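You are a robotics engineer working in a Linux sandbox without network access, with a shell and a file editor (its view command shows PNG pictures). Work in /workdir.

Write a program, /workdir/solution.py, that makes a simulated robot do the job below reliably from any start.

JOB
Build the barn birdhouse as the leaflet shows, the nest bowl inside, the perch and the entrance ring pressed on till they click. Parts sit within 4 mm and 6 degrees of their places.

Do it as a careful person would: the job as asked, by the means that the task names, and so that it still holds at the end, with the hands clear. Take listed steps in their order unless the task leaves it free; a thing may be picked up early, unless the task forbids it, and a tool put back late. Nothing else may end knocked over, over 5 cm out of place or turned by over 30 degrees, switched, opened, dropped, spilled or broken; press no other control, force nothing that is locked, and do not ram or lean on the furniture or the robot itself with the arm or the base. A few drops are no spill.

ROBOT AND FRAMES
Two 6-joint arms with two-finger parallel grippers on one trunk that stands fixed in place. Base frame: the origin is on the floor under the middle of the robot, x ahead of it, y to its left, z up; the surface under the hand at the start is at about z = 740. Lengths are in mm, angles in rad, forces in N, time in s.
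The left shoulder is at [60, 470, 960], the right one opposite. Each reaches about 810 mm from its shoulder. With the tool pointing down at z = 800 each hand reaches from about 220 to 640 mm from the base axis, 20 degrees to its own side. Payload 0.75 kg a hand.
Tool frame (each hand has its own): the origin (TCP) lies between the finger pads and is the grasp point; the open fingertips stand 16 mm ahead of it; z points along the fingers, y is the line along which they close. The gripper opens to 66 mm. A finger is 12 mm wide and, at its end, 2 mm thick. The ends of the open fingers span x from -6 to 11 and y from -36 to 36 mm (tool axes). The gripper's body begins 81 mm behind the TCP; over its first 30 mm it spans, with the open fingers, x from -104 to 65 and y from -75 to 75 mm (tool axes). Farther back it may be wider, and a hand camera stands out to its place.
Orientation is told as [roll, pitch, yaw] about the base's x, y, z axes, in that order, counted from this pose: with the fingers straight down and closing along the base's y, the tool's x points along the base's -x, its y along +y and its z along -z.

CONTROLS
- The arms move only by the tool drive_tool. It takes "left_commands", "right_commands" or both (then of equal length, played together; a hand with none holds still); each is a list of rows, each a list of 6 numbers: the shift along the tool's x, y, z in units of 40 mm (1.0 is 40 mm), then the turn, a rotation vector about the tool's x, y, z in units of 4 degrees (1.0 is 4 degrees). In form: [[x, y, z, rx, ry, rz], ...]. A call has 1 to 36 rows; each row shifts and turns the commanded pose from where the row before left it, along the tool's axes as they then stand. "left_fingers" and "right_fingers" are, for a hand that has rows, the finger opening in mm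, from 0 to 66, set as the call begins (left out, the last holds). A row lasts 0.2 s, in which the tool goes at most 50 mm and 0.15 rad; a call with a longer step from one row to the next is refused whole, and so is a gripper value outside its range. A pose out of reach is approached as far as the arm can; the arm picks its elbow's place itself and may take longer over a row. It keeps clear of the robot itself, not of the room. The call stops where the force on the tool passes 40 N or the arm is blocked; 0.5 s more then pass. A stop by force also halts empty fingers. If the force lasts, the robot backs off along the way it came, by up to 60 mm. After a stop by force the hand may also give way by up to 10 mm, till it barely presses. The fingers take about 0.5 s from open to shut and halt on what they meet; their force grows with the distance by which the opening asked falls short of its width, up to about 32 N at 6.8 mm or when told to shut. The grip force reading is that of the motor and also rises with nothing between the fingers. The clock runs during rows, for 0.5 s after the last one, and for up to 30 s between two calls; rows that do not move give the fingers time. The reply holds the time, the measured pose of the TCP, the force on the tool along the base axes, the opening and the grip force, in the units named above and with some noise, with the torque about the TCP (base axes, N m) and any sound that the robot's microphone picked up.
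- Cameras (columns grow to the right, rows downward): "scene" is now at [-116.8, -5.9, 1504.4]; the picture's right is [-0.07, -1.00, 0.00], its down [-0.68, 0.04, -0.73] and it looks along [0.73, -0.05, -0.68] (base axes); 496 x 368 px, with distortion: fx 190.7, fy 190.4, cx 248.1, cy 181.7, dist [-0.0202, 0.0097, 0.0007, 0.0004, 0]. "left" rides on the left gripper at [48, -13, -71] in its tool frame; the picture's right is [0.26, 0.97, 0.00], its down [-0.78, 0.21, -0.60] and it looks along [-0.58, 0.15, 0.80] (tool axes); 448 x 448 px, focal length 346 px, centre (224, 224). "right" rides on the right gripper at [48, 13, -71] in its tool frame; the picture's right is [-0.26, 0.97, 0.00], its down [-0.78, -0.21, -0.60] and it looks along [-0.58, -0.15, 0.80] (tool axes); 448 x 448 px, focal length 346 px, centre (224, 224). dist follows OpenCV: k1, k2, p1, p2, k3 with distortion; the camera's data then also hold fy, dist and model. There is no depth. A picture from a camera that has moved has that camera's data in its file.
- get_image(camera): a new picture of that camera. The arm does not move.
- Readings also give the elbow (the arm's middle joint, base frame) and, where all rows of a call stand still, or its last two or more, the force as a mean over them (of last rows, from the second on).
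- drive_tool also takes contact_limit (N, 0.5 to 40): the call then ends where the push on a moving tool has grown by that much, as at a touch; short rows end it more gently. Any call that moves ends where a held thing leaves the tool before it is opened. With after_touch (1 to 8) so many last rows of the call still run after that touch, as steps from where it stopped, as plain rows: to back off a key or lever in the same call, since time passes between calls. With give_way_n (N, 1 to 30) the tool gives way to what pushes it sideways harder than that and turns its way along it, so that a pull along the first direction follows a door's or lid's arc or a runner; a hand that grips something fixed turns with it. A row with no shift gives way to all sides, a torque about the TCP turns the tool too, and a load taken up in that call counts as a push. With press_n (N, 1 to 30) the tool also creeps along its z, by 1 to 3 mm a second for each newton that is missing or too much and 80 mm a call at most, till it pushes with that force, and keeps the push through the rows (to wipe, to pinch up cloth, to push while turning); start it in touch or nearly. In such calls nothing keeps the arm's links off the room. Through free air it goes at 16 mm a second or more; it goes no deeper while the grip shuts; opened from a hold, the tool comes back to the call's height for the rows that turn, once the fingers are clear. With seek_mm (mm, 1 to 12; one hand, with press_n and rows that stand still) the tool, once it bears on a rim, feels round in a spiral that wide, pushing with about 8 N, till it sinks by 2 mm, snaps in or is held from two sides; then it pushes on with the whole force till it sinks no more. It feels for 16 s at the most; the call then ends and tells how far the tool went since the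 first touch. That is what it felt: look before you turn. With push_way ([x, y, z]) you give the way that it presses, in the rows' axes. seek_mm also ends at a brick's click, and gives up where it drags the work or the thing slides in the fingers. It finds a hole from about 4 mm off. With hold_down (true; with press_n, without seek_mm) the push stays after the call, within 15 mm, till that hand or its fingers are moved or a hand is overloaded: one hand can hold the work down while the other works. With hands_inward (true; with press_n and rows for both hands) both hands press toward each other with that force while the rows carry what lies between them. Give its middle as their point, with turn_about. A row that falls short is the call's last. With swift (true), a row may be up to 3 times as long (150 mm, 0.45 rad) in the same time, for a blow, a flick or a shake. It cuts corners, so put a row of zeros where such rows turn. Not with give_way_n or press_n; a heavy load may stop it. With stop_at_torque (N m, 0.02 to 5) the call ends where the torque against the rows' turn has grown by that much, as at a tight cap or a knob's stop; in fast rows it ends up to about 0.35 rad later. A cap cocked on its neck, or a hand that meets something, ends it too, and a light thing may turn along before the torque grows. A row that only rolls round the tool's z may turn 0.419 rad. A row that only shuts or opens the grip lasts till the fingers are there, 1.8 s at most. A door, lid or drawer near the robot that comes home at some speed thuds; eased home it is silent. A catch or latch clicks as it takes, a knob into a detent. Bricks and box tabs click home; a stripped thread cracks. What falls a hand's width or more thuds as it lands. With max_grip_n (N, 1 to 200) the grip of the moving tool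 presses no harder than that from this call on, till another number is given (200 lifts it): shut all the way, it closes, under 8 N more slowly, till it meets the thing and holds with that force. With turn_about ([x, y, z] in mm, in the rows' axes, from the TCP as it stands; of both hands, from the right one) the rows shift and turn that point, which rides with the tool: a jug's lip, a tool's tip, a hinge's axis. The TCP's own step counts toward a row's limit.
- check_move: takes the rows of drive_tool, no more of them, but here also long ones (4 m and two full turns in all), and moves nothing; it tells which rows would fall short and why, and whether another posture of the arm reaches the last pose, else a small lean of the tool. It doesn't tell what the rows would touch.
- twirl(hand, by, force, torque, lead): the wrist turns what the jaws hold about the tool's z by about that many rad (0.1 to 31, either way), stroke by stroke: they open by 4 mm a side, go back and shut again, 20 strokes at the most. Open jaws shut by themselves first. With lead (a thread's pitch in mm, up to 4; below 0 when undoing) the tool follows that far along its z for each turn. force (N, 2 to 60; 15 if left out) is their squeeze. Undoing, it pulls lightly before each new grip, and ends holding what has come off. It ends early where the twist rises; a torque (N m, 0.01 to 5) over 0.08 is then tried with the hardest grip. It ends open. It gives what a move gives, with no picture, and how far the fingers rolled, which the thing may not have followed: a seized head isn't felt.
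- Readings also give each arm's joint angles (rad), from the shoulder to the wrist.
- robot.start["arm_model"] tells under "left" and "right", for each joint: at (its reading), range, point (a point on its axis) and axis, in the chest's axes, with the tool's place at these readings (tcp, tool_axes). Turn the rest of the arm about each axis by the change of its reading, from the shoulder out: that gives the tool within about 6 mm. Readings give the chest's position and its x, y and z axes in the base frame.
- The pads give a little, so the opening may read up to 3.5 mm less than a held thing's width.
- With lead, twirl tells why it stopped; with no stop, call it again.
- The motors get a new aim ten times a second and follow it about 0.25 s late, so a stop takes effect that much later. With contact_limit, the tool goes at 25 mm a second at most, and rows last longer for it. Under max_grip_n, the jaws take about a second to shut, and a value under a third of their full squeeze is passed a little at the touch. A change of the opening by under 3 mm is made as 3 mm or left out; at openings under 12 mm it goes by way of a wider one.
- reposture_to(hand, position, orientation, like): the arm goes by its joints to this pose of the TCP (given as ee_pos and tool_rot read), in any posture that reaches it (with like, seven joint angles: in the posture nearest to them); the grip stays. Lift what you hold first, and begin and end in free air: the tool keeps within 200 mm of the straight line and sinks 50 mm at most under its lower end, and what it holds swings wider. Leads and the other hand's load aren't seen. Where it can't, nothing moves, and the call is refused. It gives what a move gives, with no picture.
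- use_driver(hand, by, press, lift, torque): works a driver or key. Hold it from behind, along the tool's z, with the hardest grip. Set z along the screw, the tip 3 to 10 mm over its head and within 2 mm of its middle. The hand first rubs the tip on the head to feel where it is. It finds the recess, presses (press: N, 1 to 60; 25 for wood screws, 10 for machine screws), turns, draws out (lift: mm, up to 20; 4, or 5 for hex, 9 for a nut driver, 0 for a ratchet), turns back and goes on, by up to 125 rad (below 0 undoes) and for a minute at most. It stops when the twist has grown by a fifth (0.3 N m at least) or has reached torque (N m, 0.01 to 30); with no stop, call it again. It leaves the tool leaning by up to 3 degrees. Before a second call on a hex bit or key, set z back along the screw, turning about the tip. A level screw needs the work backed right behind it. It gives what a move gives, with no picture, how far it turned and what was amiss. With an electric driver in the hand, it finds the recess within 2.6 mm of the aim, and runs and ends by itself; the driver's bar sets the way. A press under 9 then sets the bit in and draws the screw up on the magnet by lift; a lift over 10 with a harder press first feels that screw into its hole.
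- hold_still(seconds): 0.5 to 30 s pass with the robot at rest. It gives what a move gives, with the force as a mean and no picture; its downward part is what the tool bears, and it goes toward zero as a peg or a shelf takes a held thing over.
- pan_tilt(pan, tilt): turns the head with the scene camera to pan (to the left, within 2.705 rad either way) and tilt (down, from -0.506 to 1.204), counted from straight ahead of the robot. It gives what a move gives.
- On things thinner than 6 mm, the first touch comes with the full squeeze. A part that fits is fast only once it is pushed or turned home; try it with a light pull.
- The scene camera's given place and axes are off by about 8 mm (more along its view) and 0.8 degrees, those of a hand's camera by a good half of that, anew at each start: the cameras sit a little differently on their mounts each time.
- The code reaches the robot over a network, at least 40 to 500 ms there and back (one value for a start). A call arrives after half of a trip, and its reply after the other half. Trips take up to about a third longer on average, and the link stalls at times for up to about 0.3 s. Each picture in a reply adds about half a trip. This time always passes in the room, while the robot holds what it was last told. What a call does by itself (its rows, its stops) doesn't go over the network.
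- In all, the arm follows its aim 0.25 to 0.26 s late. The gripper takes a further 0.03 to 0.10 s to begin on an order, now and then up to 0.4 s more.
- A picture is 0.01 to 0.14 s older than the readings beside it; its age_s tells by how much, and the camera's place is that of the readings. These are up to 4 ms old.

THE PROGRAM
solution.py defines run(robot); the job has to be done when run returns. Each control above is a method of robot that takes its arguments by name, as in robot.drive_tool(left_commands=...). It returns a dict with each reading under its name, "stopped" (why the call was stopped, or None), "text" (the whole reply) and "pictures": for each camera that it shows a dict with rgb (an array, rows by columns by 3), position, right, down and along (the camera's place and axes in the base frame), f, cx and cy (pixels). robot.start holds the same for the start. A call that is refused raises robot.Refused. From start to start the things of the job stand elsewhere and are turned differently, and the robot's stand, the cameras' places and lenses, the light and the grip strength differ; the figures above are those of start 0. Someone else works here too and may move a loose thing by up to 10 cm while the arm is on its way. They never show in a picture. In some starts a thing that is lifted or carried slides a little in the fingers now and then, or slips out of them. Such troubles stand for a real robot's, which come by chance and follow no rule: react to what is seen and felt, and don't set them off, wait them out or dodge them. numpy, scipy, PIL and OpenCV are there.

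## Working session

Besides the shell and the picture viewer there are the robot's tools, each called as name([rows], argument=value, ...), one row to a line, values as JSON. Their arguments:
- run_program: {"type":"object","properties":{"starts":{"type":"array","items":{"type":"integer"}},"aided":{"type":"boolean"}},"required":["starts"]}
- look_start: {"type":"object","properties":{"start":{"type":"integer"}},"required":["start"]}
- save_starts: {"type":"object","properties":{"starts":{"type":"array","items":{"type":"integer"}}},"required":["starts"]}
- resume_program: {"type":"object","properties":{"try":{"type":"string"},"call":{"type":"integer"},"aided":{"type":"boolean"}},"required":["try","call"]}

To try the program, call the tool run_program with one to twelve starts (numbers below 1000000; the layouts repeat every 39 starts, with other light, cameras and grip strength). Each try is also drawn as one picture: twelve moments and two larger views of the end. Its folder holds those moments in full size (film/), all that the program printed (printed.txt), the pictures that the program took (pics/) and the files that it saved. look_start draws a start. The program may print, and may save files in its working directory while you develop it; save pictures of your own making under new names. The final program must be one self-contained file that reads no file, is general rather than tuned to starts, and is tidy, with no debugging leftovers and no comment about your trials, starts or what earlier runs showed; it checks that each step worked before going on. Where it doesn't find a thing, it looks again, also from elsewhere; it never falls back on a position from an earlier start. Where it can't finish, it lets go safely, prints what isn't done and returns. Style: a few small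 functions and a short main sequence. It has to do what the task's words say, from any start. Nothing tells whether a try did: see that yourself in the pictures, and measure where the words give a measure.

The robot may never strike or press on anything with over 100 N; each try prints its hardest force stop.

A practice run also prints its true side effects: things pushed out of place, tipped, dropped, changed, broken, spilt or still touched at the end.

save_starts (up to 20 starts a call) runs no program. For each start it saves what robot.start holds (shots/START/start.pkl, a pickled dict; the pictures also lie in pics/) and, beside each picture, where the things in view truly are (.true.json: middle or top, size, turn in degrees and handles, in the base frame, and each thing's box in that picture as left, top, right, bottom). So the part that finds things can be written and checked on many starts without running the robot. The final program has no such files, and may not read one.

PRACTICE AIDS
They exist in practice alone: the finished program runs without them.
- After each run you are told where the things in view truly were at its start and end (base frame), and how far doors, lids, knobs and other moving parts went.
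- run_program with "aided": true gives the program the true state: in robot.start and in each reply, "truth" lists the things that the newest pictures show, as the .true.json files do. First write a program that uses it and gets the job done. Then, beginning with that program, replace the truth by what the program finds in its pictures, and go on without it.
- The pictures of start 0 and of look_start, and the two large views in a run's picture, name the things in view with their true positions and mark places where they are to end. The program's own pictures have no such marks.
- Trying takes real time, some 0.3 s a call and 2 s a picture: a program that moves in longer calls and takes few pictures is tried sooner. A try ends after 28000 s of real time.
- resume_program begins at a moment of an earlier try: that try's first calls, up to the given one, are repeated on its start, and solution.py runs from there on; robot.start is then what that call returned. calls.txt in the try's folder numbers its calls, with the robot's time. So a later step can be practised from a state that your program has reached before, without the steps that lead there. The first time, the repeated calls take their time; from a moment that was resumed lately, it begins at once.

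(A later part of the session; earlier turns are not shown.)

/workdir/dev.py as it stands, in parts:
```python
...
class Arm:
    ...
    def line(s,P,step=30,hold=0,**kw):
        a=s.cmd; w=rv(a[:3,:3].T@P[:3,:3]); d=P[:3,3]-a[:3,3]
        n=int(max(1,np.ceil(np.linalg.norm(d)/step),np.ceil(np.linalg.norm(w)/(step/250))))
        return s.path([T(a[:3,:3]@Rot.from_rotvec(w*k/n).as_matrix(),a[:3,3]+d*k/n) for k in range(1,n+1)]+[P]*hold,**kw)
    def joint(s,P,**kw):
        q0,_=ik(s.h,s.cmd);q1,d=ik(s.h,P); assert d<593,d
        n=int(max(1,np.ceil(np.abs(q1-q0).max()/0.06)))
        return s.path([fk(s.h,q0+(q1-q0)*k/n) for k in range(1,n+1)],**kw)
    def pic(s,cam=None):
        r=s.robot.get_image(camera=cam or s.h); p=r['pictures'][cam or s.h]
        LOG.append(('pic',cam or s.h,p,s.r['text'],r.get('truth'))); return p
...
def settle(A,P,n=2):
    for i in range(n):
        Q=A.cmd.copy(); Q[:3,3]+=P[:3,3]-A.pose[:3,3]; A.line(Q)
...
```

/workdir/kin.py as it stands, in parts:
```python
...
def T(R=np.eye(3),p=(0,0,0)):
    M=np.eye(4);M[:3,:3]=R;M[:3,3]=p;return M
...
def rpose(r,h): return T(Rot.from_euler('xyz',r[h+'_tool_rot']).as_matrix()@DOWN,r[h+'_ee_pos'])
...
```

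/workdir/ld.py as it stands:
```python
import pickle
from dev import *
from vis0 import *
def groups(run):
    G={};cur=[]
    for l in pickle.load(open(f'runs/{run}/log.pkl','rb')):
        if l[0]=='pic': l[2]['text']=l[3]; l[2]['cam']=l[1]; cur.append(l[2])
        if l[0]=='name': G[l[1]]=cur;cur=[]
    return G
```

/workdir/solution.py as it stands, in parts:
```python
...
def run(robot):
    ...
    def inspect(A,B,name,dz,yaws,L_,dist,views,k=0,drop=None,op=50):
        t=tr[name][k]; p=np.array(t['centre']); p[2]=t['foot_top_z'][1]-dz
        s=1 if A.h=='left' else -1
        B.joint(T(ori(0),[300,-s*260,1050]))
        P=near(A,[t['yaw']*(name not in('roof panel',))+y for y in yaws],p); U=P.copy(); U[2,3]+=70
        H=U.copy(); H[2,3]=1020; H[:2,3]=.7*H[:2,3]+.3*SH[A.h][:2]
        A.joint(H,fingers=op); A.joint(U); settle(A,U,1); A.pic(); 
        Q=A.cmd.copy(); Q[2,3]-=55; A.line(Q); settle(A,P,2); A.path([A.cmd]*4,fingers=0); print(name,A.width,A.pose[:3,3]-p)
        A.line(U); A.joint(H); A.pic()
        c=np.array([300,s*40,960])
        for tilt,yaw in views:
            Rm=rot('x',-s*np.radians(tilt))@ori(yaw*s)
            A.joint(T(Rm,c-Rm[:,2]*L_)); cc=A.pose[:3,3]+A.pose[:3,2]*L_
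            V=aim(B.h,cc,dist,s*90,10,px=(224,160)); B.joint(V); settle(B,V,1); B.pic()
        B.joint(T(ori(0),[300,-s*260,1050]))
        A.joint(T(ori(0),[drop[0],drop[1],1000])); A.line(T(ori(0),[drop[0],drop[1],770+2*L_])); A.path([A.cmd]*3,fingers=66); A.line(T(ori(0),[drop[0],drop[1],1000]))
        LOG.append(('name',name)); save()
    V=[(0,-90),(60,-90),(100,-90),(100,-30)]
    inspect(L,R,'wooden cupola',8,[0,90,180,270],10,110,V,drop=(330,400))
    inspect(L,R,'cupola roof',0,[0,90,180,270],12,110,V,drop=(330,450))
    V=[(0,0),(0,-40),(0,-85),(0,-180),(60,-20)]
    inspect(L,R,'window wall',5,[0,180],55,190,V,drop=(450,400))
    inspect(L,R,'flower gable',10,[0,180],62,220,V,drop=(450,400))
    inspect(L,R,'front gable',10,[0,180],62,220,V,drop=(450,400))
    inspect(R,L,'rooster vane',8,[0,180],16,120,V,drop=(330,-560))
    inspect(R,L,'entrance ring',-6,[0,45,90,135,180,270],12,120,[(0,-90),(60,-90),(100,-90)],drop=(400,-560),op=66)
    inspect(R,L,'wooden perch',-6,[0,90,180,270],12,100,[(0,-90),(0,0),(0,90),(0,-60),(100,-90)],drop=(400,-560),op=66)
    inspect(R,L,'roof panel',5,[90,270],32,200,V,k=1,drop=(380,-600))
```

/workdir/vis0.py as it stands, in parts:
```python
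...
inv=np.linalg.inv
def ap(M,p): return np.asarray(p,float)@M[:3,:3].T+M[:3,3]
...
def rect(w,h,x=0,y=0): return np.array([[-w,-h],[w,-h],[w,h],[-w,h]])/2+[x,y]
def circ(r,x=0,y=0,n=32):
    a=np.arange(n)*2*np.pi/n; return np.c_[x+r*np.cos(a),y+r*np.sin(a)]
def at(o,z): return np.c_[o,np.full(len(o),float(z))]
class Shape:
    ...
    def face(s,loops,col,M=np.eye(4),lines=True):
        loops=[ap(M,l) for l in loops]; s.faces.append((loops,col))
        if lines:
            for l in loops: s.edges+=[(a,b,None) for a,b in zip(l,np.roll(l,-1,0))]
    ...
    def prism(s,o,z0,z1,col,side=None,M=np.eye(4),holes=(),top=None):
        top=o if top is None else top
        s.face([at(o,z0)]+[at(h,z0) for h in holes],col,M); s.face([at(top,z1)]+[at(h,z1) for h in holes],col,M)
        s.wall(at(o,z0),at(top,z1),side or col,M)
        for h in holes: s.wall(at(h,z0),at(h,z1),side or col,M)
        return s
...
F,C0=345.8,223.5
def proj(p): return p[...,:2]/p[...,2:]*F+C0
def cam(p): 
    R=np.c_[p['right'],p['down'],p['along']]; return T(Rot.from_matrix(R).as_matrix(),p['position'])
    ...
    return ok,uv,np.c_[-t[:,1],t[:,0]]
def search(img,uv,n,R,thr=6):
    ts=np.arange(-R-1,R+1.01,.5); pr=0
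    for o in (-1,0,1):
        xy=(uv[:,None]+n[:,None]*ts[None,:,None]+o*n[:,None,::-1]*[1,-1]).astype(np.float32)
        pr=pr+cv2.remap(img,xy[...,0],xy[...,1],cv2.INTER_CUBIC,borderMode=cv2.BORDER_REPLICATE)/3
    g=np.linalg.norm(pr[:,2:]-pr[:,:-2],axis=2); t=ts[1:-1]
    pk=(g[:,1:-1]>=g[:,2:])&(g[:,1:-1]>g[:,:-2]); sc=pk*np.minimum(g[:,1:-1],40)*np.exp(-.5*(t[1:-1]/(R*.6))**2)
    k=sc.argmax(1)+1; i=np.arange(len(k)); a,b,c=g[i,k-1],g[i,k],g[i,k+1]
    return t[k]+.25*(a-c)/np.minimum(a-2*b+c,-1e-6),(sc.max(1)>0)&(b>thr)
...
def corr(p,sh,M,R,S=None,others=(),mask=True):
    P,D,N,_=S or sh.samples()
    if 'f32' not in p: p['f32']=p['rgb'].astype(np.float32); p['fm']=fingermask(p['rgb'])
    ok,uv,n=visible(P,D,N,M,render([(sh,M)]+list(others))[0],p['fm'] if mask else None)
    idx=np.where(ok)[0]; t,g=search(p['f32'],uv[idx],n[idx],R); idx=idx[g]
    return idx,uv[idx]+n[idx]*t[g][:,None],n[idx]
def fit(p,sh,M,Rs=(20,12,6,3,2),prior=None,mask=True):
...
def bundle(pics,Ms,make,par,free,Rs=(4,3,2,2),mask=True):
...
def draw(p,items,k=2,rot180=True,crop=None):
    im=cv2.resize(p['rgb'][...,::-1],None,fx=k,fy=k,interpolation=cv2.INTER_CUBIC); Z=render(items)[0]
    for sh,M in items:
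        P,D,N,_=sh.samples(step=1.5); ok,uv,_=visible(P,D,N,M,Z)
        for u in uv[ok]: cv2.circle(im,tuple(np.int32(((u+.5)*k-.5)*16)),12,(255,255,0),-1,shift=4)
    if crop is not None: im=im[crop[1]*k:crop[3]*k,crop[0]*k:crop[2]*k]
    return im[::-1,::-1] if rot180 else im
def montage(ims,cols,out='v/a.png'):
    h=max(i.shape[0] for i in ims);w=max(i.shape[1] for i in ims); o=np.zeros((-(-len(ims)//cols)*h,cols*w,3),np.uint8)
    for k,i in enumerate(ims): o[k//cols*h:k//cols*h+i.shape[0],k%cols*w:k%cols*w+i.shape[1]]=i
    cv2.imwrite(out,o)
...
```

View /workdir/v/a.png

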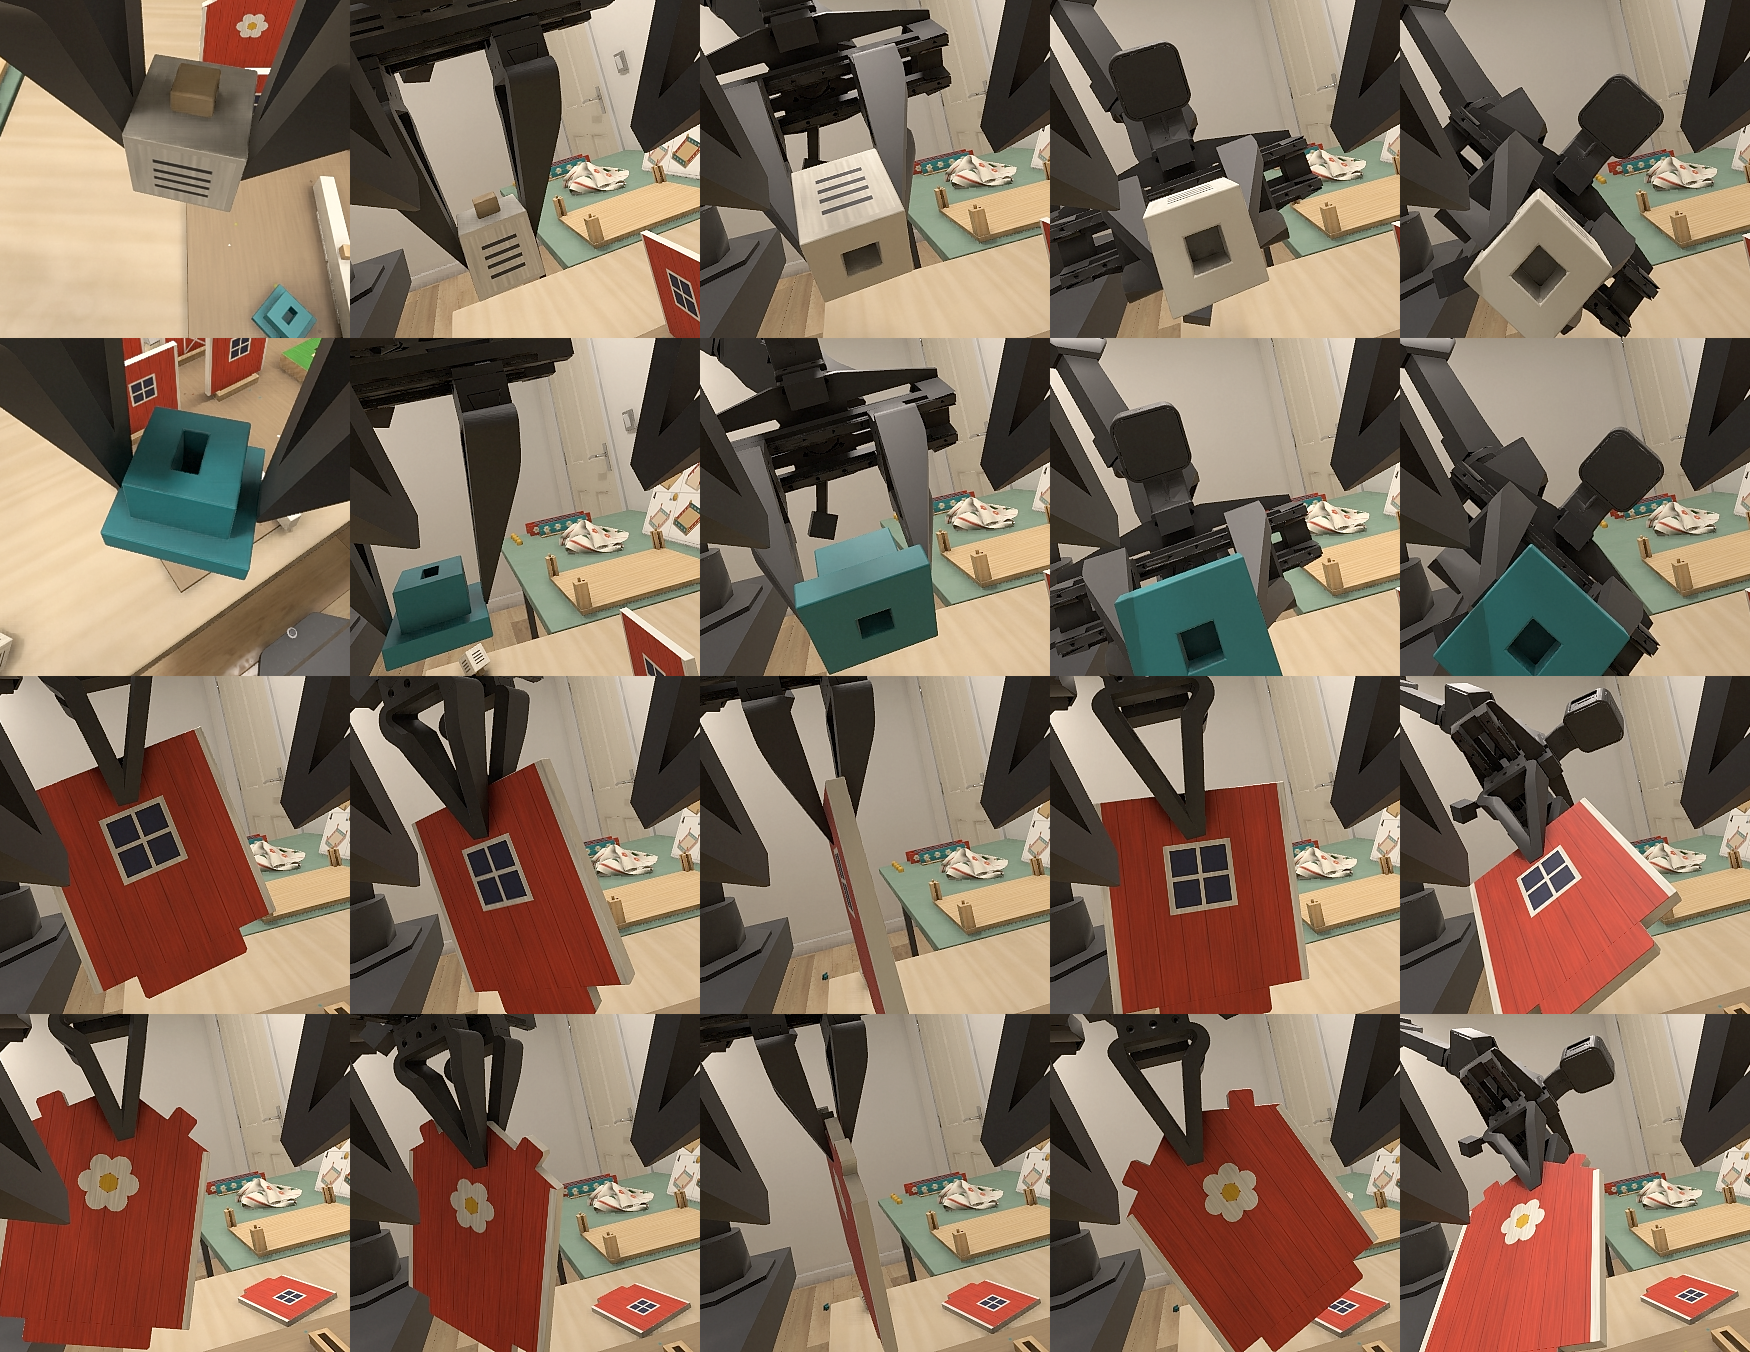

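```bash
cd /workdir; python3 - <<'E'
s=open('solution.py').read()
s=s.replace("""B.joint(V); settle(B,V,1); B.pic()
""","""V2=V.copy(); V2[1,3]-=s*90; B.joint(V2); B.line(V); settle(B,V,1); B.pic(); B.line(V2)
""")
a=s.index("    V=[(0,-90),(60"); b=s.index("    inspect(L,R,'front gable'")
s=s[:a]+"    V=[(0,0),(0,-40),(0,-85),(0,-180),(60,-20)]\n"+s[b:]
s=s.replace("12,100,[(0,-90)","12,120,[(0,-90)").replace("(330,-560)","(380,-450)").replace("(400,-560)","(430,-450)").replace("(380,-600)","(430,-480)")
s=s.replace("c=np.array([300,s*40,960])","c=np.array([300,s*40,975])")
open('solution.py','w').write(s)
E
```

```text
(no output)
```

run_program(starts=[33], aided=true)

```text
start 33: the program ran to its end; ended at 533 s after 238 calls; force stops 0; side effects: none; picture: runs/008_start33/film.png
truly, at the start (base frame, mm): birdhouse floor middle [391.0, 44.0, 759.0], turned 175.0 degrees; nest bowl middle [354.0, -109.0, 763.0], turned -12.0 degrees; front gable middle [575.0, 210.0, 820.0], turned -90.0 degrees; flower gable middle [580.0, 355.0, 820.0], turned -90.0 degrees; window wall middle [480.0, 352.0, 804.0], turned -90.0 degrees; roof panel middle [580.0, -225.0, 783.0], turned -121.0 degrees; window wall middle [480.0, 208.0, 804.0], turned -90.0 degrees; roof panel middle [510.0, -225.0, 783.0], turned -121.0 degrees; ridge beam middle [430.0, 237.0, 765.0], turned 13.0 degrees; wooden cupola middle [430.0, 349.0, 763.0], turned 127.0 degrees; cupola roof middle [286.0, 433.0, 758.0], turned 65.0 degrees; rooster vane middle [425.0, -172.0, 772.0], turned -90.0 degrees; entrance ring middle [379.0, -214.0, 752.0], turned -18.0 degrees; wooden perch middle [367.0, -326.0, 752.0], turned 71.0 degrees; birdhouse project board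 middle [450.0, 30.0, 749.0], turned -90.0 degrees
truly, at the end (base frame, mm): birdhouse floor middle [390.0, 44.0, 759.0], turned 175.0 degrees; nest bowl middle [353.0, -109.0, 763.0], turned -12.0 degrees; front gable middle [396.0, 390.0, 820.0], turned 1.0 degrees; flower gable middle [580.0, 354.0, 820.0], turned -90.0 degrees; window wall middle [485.0, 352.0, 804.0], turned -90.0 degrees; roof panel middle [579.0, -226.0, 783.0], turned -52.0 degrees; window wall middle [480.0, 208.0, 804.0], turned -90.0 degrees; roof panel middle [423.0, -478.0, 777.0], turned -87.0 degrees; ridge beam middle [430.0, 237.0, 765.0], turned 13.0 degrees; wooden cupola middle [430.0, 349.0, 763.0], turned 127.0 degrees; cupola roof middle [286.0, 433.0, 758.0], turned 65.0 degrees; rooster vane middle [366.0, -447.0, 757.0], turned -178.0 degrees; entrance ring middle [426.0, -447.0, 746.0], turned -46.0 degrees; wooden perch middle [433.0, -449.0, 754.0], turned 110.0 degrees; painted t-shirt middle [734.0, -508.0, 772.0], its own corners (two of the hem, then the upper outer ends) [[730.0, -429.0, 741.0], [738.0, -501.0, 741.0], [636.0, -557.0, 741.0], [811.0, -453.0, 741.0]], the middle of its top edge [712.0, -592.0, 745.0], 20% lying open; birdhouse project board middle [449.0, 30.0, 749.0], turned -90.0 degrees
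front gable 7.5 [-0.5  0.1 -3.1]
rooster vane 5.3 [-1.6 -0.5 -2.9]
entrance ring 45.5 [-0.7  3.6 -0.2]
wooden perch 11.9 [-1.3 -0.7 -2.4]
roof panel 7.0 [-1.4 -1.  -2.6]
```

```bash
cd /workdir; python3 -c "
from ld import *
G=groups('008_start33')
f=lambda p:(255*(p['rgb'][::-1,::-1,::-1]/255.)**.8).astype(np.uint8)
montage([f(p)[110:448,50:400] for k,a in (('front gable',2),('rooster vane',2),('entrance ring',0),('wooden perch',2),('roof panel',2)) for p in G[k][a:]],5)
"
```

```text
(no output)
```

View /workdir/v/a.png

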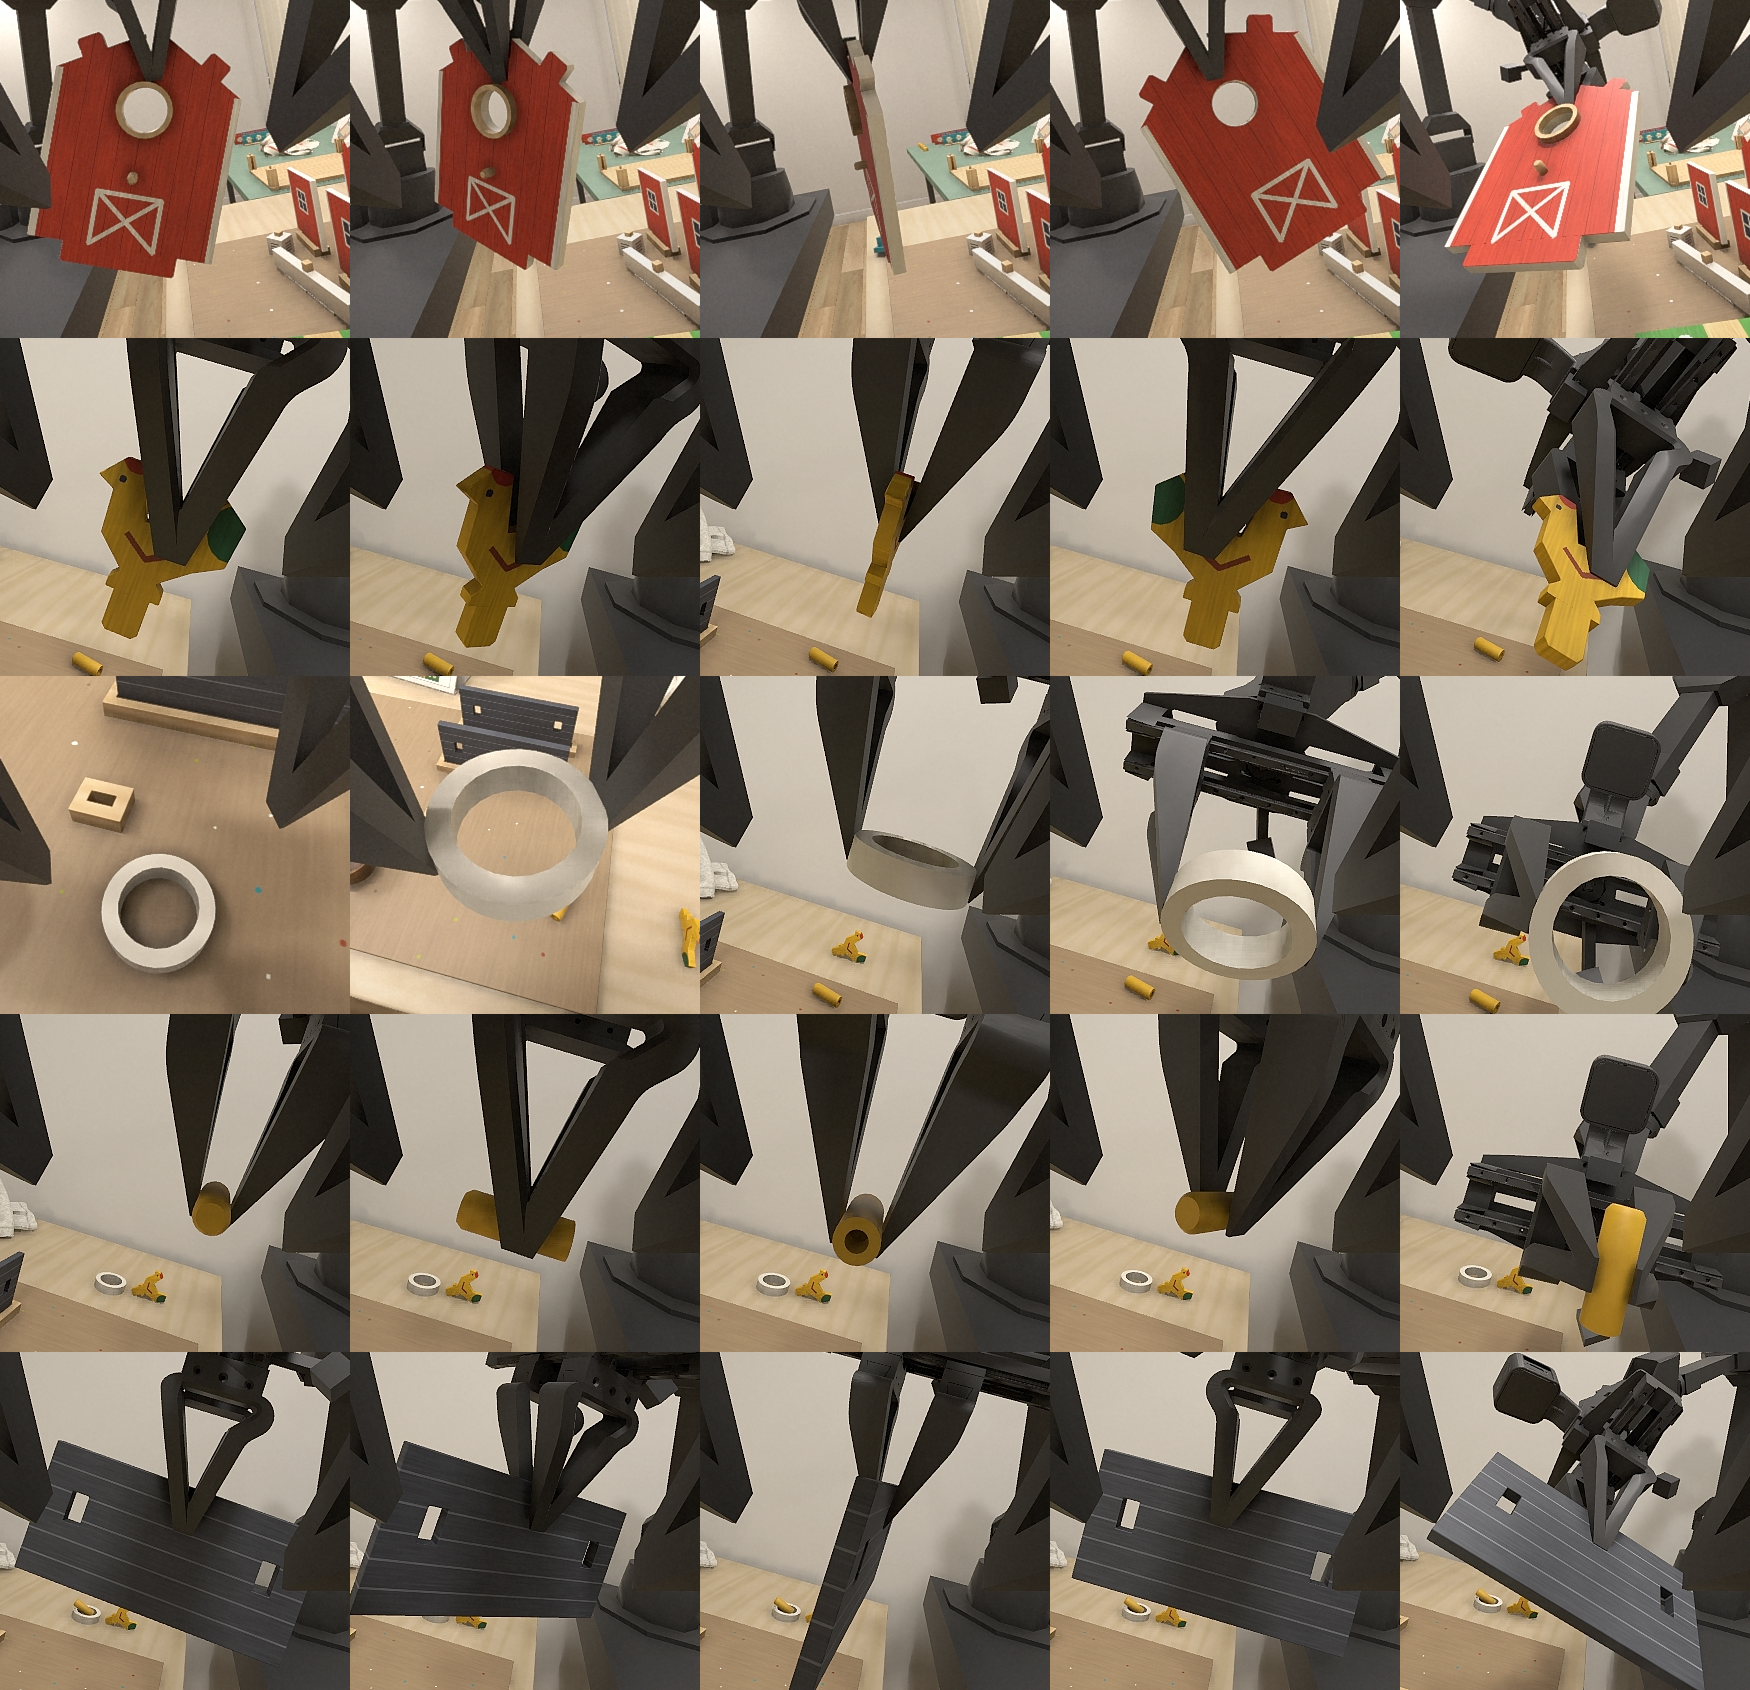

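```bash
cd /workdir; cat >> ld.py <<'E'
K=np.array([[F,0,C0],[0,F,C0],[0,0,1]])
def pnp(tile,obj,off=(50,110)):
    uv=447-(np.array(tile,float)+off); obj=np.array(obj,float)
    ok,r,t=cv2.solvePnP(obj,uv,K,None,flags=cv2.SOLVEPNP_SQPNP); r,t=cv2.solvePnPRefineLM(obj,uv,K,None,r,t)
    return T(cv2.Rodrigues(r)[0],t.ravel())
def rectify(p,M,x0,x1,y0,y1,k,g=10,z=0,gam=.8):
    X,Y=np.meshgrid(np.arange(x0,x1,1/k),np.arange(y1,y0,-1/k)); uv=proj(ap(M,np.dstack([X,Y,X*0+z]))).astype(np.float32)
    o=(255*(cv2.remap(p['rgb'][...,::-1],uv[...,0],uv[...,1],cv2.INTER_CUBIC)/255.)**gam).astype(np.uint8); o2=o.copy()
    for x in range(int(np.ceil(x0/g))*g,int(x1),g):
        cv2.line(o2,(int((x-x0)*k),0),(int((x-x0)*k),9999),(255,255,0),1); cv2.putText(o,str(x),(int((x-x0)*k),12),0,.4,(255,0,0))
    for y in range(int(np.ceil(y0/g))*g,int(y1),g):
        cv2.line(o2,(0,int((y1-y)*k)),(9999,int((y1-y)*k)),(255,255,0),1); cv2.putText(o,str(y),(0,int((y1-y)*k)),0,.4,(255,0,0))
    return cv2.addWeighted(o,.7,o2,.3,0)
E
sed -i "s/p\['f32'\]=p\['rgb'\].astype(np.float32)/p['f32']=((p['rgb']\/255.)**2.2*255).astype(np.float32)/; s/def search(img,uv,n,R,thr=6)/def search(img,uv,n,R,thr=2.5)/; s/np.minimum(g\[:,1:-1\],40)/np.minimum(g[:,1:-1],25)/" vis0.py
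cat > t1.py <<'E'
from ld import *
G=groups('008_start33'); H=groups('007_start1')
def flat(loops):
    s=Shape()
    for l in loops: s.face([at(np.array(l,float),0)],'x')
    return s
p=G['front gable'][2]; M=pnp([(55,65),(240,98),(210,268),(59,258),(173,278)],[(-58,104,0),(58,104,0),(58,0,0),(-36,-12,0),(36,-12,0)])
a=rectify(p,M,-70,70,-20,145,5.5)
p=H['window wall'][2]; M=pnp([(37,113),(199,52),(274,236),(245,274),(149,322)],[(-49.5,104,0),(49.5,104,0),(49.5,0,0),(28,-12,0),(-28,-12,0)])
b=rectify(p,M,-60,60,-20,115,5.5)
p=G['roof panel'][2]; M=pnp([(59,89),(15,212),(278,313),(306,170)],[(-76,37,0),(-76,-37,0),(76,-37,0),(76,37,0)])
c=rectify(p,M,-80,80,-45,45,4.8,gam=.6)
p=G['rooster vane'][5]; A=rpose({k.split(':')[0]:eval(k.split(':')[1]) for k in p['text'].split('\n') if '_ee_pos' in k or 'tool_rot' in k},'right')
M=inv(cam(p))@A@T(np.array([[-1,0,0],[0,0,-1],[0,-1,0.]]),[0,0,0]); print(np.linalg.det(M[:3,:3]),M[:3,3])
d=rectify(p,M,-40,40,-55,20,9.5,g=5)
montage([a,b,c,d],2)
E
python3 t1.py
```

```text
0.9999999999999999 [ -4.53  -6.18 117.07]
```

View /workdir/v/a.png

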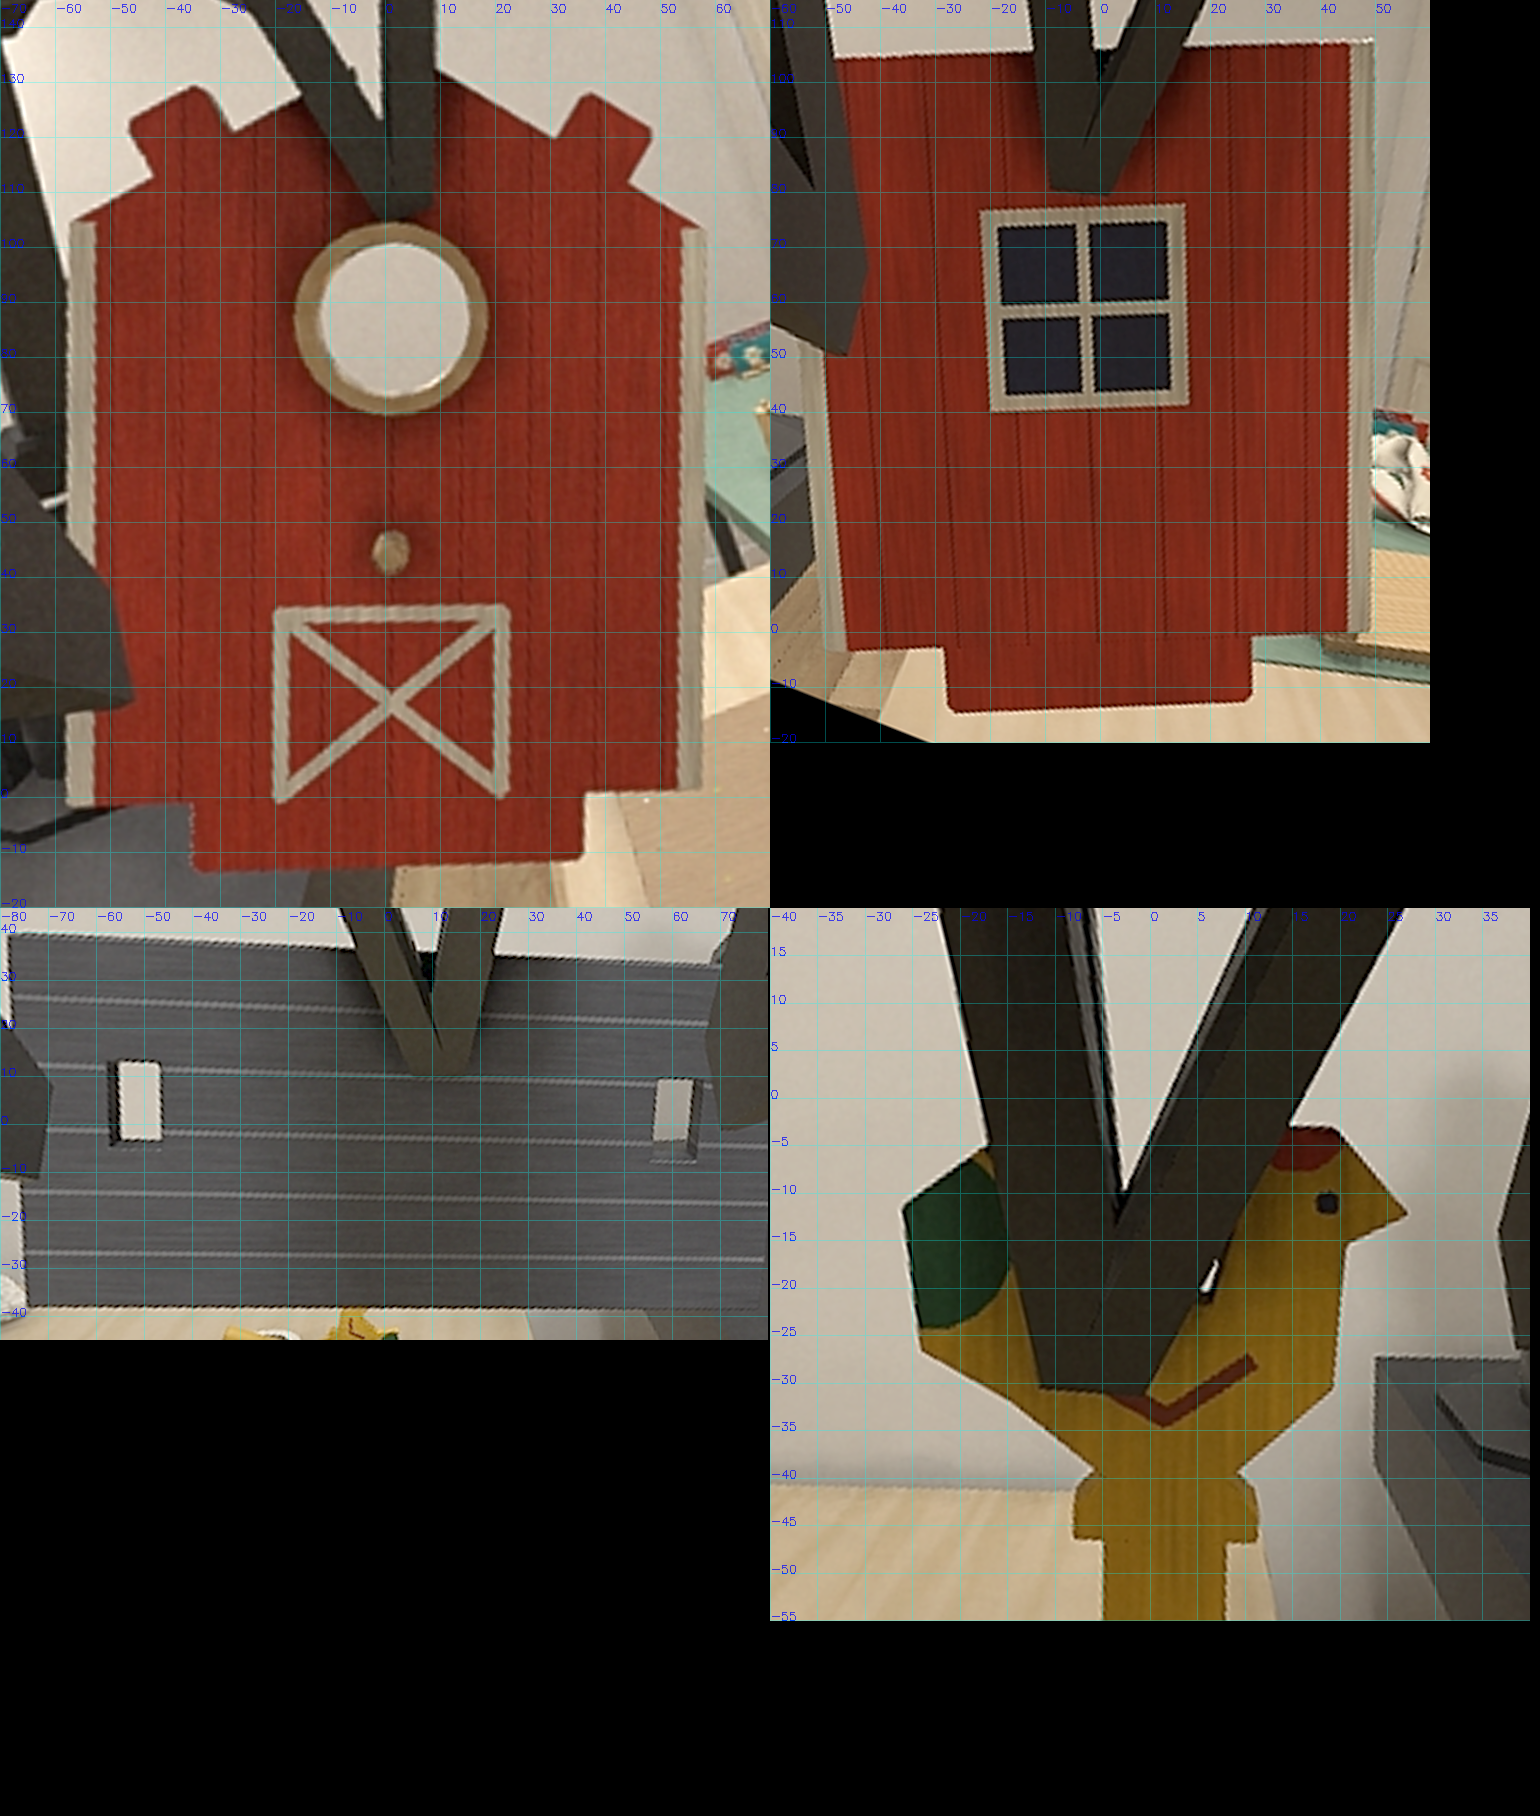

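```bash
cd /workdir; cat > shapes0.py <<'E'
from vis0 import *
UPR=T(np.array([[1,0,0],[0,0,-1],[0,1,0.]]))   # outline (x,y)->(x,z); extrusion z -> -y (front)
def mirror(h): h=np.array(h,float); return np.vstack([h,(h*[-1,1])[::-1]])
def both(s,o,col,t,holes=(),e=.05):
    for k in(-1,1): s.face([at(o,k*(t/2+e))]+[at(h,k*(t/2+e)) for h in holes],col,UPR)
def wall(w=49.5,h=104,tw=28,td=12,t=8,trim=5,wz=60,ww=36,pane=14,po=8):
    s=Shape().prism(mirror([(tw-1,-td),(tw,1-td),(tw,0),(w,0),(w,h)]),-t/2,t/2,'red','white',UPR)
    for k in(-1,1): both(s,rect(trim,h,k*(w-trim/2),h/2),'white',t)
    both(s,rect(ww,ww,0,wz),'white',t)
    for a in(-1,1):
        for b in(-1,1): both(s,rect(pane,pane,a*po,wz+b*po),'navy',t,e=.1)
    return s
WP=dict(w=49.5,h=104,tw=28,td=12,t=8,trim=5,wz=60,ww=36,pane=14,po=8)
def gable(w=58,h=106,tw=36,td=12,t=8,trim=5,ang=30,nw=7.5,nz=123,s0=17,s1=31,th=11,front=0,hz=87,hr=14,cr=17,ch=6,pz=45,pr=3.2,ph=9,trimh=104):
    a=np.radians(ang); u=np.array([-np.cos(a),np.sin(a)]); n=np.array([np.sin(a),np.cos(a)]); e=np.array([w,h])
    o=mirror([(tw-1,-td),(tw,1-td),(tw,0),(w,0),e,e+u*s0,e+u*s0+n*(th-1),e+u*(s0+1)+n*th,e+u*(s1-1)+n*th,e+u*s1+n*(th-1),e+u*s1,(nw,h+(w-nw)*np.tan(a)),(nw,nz)])
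    s=Shape().prism(o,-t/2,t/2,'red','white',UPR,holes=[circ(hr,0,hz)] if front else ())
    for k in(-1,1): both(s,rect(trim,trimh,k*(w-trim/2),trimh/2),'white',t)
    if front:
        s.prism(circ(cr,0,hz),t/2+.01,t/2+ch,'wood',None,UPR,holes=[circ(hr,0,hz)]); s.prism(circ(pr,0,pz),t/2+.01,t/2+ph,'wood',None,UPR)
    return s
GP=dict(w=58,h=106,tw=36,td=12,t=8,trim=5,ang=30,nw=7.5,nz=123,s0=17,s1=31,th=11,front=0,hz=87,hr=14,cr=17,ch=6,pz=45,pr=3.2,ph=9,trimh=104)
def panel(L=152,W=74,t=8,hx=54,hz=4,hl=10,hw=16):
    return Shape().prism(rect(L,W),-t/2,t/2,'navy',None,UPR,holes=[rect(hl,hw,k*hx,hz) for k in(-1,1)])
PP=dict(L=152,W=74,t=8,hx=54,hz=4,hl=10,hw=16)
def cupola(w=28,h=28,pw=10,ph=7,sw=10.6,sd=11,c=.8):
    s=Shape(); s.face([at(rect(w,w),0),at(rect(sw,sw),0)],'white'); s.face([at(rect(w,w),h)],'white'); s.wall(at(rect(w,w),0),at(rect(w,w),h),'white')
    s.wall(at(rect(sw,sw),0),at(rect(sw,sw),sd),'white'); s.face([at(rect(sw,sw),sd)],'white')
    return s.prism(rect(pw,pw),h,h+ph,'wood')
CP=dict(w=28,h=28,pw=10,ph=7,sw=10.6,sd=11)
def hat(w=38,h=8,uw=26,H=24,sl=13,sb=6.6,sd=11,sw=10.6,bd=8):
    s=Shape(); s.face([at(rect(w,w),0),at(rect(sw,sw),0)],'teal'); s.face([at(rect(w,w),h)],'teal'); s.wall(at(rect(w,w),0),at(rect(w,w),h),'teal')
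    s.wall(at(rect(sw,sw),0),at(rect(sw,sw),bd),'teal'); s.face([at(rect(sw,sw),bd)],'teal')
    s.wall(at(rect(uw,uw),h),at(rect(uw,uw),H),'teal'); s.face([at(rect(uw,uw),h+.01)],'teal'); s.face([at(rect(uw,uw),H),at(rect(sl,sb),H)],'teal')
    s.wall(at(rect(sl,sb),H),at(rect(sl,sb),H-sd),'teal'); s.face([at(rect(sl,sb),H-sd)],'teal')
    return s
HP=dict(w=38,h=8,uw=26,H=24,sl=13,sb=6.6,sd=11,sw=10.6,bd=8)
def beam(L=152,w=14,h=24,kl=98,kh=5,kw=14,pw=10,ph=10):
    return Shape().prism(rect(w,L),0,h,'white').prism(rect(kw,kl),-kh,0,'white').prism(rect(pw,pw),h,h+ph,'wood')
BP=dict(L=152,w=14,h=24,kl=98,kh=5,kw=14,pw=10,ph=10)
def ring(R=24,r=17.3,h=12): return Shape().prism(circ(R),0,h,'white',holes=[circ(r)])
RP=dict(R=24,r=17.3,h=12)
def perch(R=6.5,r=3.3,L=36,c=1.5,c2=1.5,d=10):
    s=Shape(); s.face([at(circ(R),0),at(circ(r),0)],'y'); s.wall(at(circ(R),0),at(circ(R),L-c),'y'); s.wall(at(circ(R),L-c),at(circ(R-c2),L),'y'); s.face([at(circ(R-c2),L)],'y'); return s
QP=dict(R=6.5,r=3.3,L=36,c=1.5,c2=1.5)
def bowl(R=26.5,r=22,h=34,z1=13,t=2.5):
    s=Shape(); s.face([at(circ(r),0)],'b'); s.wall(at(circ(r),0),at(circ(r),z1),'b'); s.wall(at(circ(r),z1),at(circ(R),h),'b'); s.face([at(circ(R),h),at(circ(R-t),h)],'b'); return s
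OP=dict(R=26.5,r=22,h=34,z1=13,t=2.5)
E
cat >> ld.py <<'E'
def toolpose(p,h):
    return rpose({k.split(':')[0]:eval(k.split(':')[1]) for k in p['text'].split('\n') if '_ee_pos' in k or 'tool_rot' in k},h)
def darkmask(p,thr=75):
    im=cv2.blur(p['rgb'],(3,3)).astype(int); m=((im.max(2)<thr)&(im.max(2)-im.min(2)<22)).astype(np.uint8)
    m=cv2.morphologyEx(m,cv2.MORPH_OPEN,np.ones((5,5),np.uint8))
    p['f32']=((p['rgb']/255.)**2.2*255).astype(np.float32); p['fm']=cv2.dilate(m,np.ones((7,7),np.uint8))>0
def chain(ps,M0,h,sh,Rs=(16,12,8,5,3,2),thr=75):
    G=inv(toolpose(ps[0],h))@cam(ps[0])@M0; out=[]
    for p in ps:
        darkmask(p,thr); M,e,n=fit(p,sh,inv(cam(p))@toolpose(p,h)@G,Rs=Rs,prior=np.array([10,10,10,.03,.03,.03])/3); out.append(M); print(round(e,2),n,end=' | ')
        if p is ps[0]: G=inv(toolpose(p,h))@cam(p)@M
    print(); return out
E
cat > t1.py <<'E'
from ld import *
from shapes0 import *
G=groups('008_start33'); H=groups('007_start1'); ims=[]
def go(ps,M,h,make,par,free,use=None,thr=75,**k):
    Ms=chain(ps,M,h,make(**par),thr=thr,**k); use=use or range(len(ps))
    par,M2=bundle([ps[i] for i in use],[Ms[i] for i in use],make,par,free)
    for i,M in zip(use,M2): Ms[i]=M
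    ims.extend(draw(p,[(make(**par),M)],1,crop=(48,0,398,338)) for p,M in zip(ps,Ms))
M=pnp([(55,65),(240,98),(210,268),(59,258),(173,278)],[(-58,-4,104),(58,-4,104),(58,-4,0),(-36,-4,-12),(36,-4,-12)])
go(G['front gable'][2:],M,'left',gable,{**GP,'front':1},[k for k in GP if k not in('w','front','nw','nz')])
M=pnp([(37,113),(199,52),(274,236),(245,274),(149,322)],[(-49.5,-4,104),(49.5,-4,104),(49.5,-4,0),(28,-4,-12),(-28,-4,-12)])
go(H['window wall'][2:],M,'left',wall,WP,[k for k in WP if k!='td' ] [1:]+['td'])
M=pnp([(59,89),(15,212),(278,313),(306,170)],[(-76,-4,37),(-76,-4,-37),(76,-4,-37),(76,-4,37)])
go(G['roof panel'][2:],M,'right',panel,PP,list(PP)[1:],thr=0)
montage(ims,5)
E
python3 t1.py
```

```text
0.36 534 | 0.37 615 | 0.29 510 | 0.55 383 | 0.54 682 | 
{'h': 106.39, 'tw': 36.16, 'td': 12.58, 't': 8.28, 'trim': 4.58, 'ang': 29.32, 's0': 16.47, 's1': 32.12, 'th': 11.21, 'hz': 88.36, 'hr': 13.99, 'cr': 17.19, 'ch': 6.07, 'pz': 46.26, 'pr': 3.0, 'ph': 8.63, 'trimh': 105.34} med 0.268
0.42 307 | 0.31 446 | 0.26 397 | 0.4 341 | 0.47 344 | 
{'h': 103.96, 'tw': 27.93, 't': 8.09, 'trim': 4.12, 'wz': 60.48, 'ww': 34.56, 'pane': 13.97, 'po': 7.91, 'td': 12.64} med 0.182
0.24 256 | 0.18 272 | 0.42 169 | 0.22 263 | 0.32 206 | 
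{'W': 73.9, 't': 7.86, 'hx': 54.27, 'hz': 4.24, 'hl': 9.72, 'hw': 16.32} med 0.214
```

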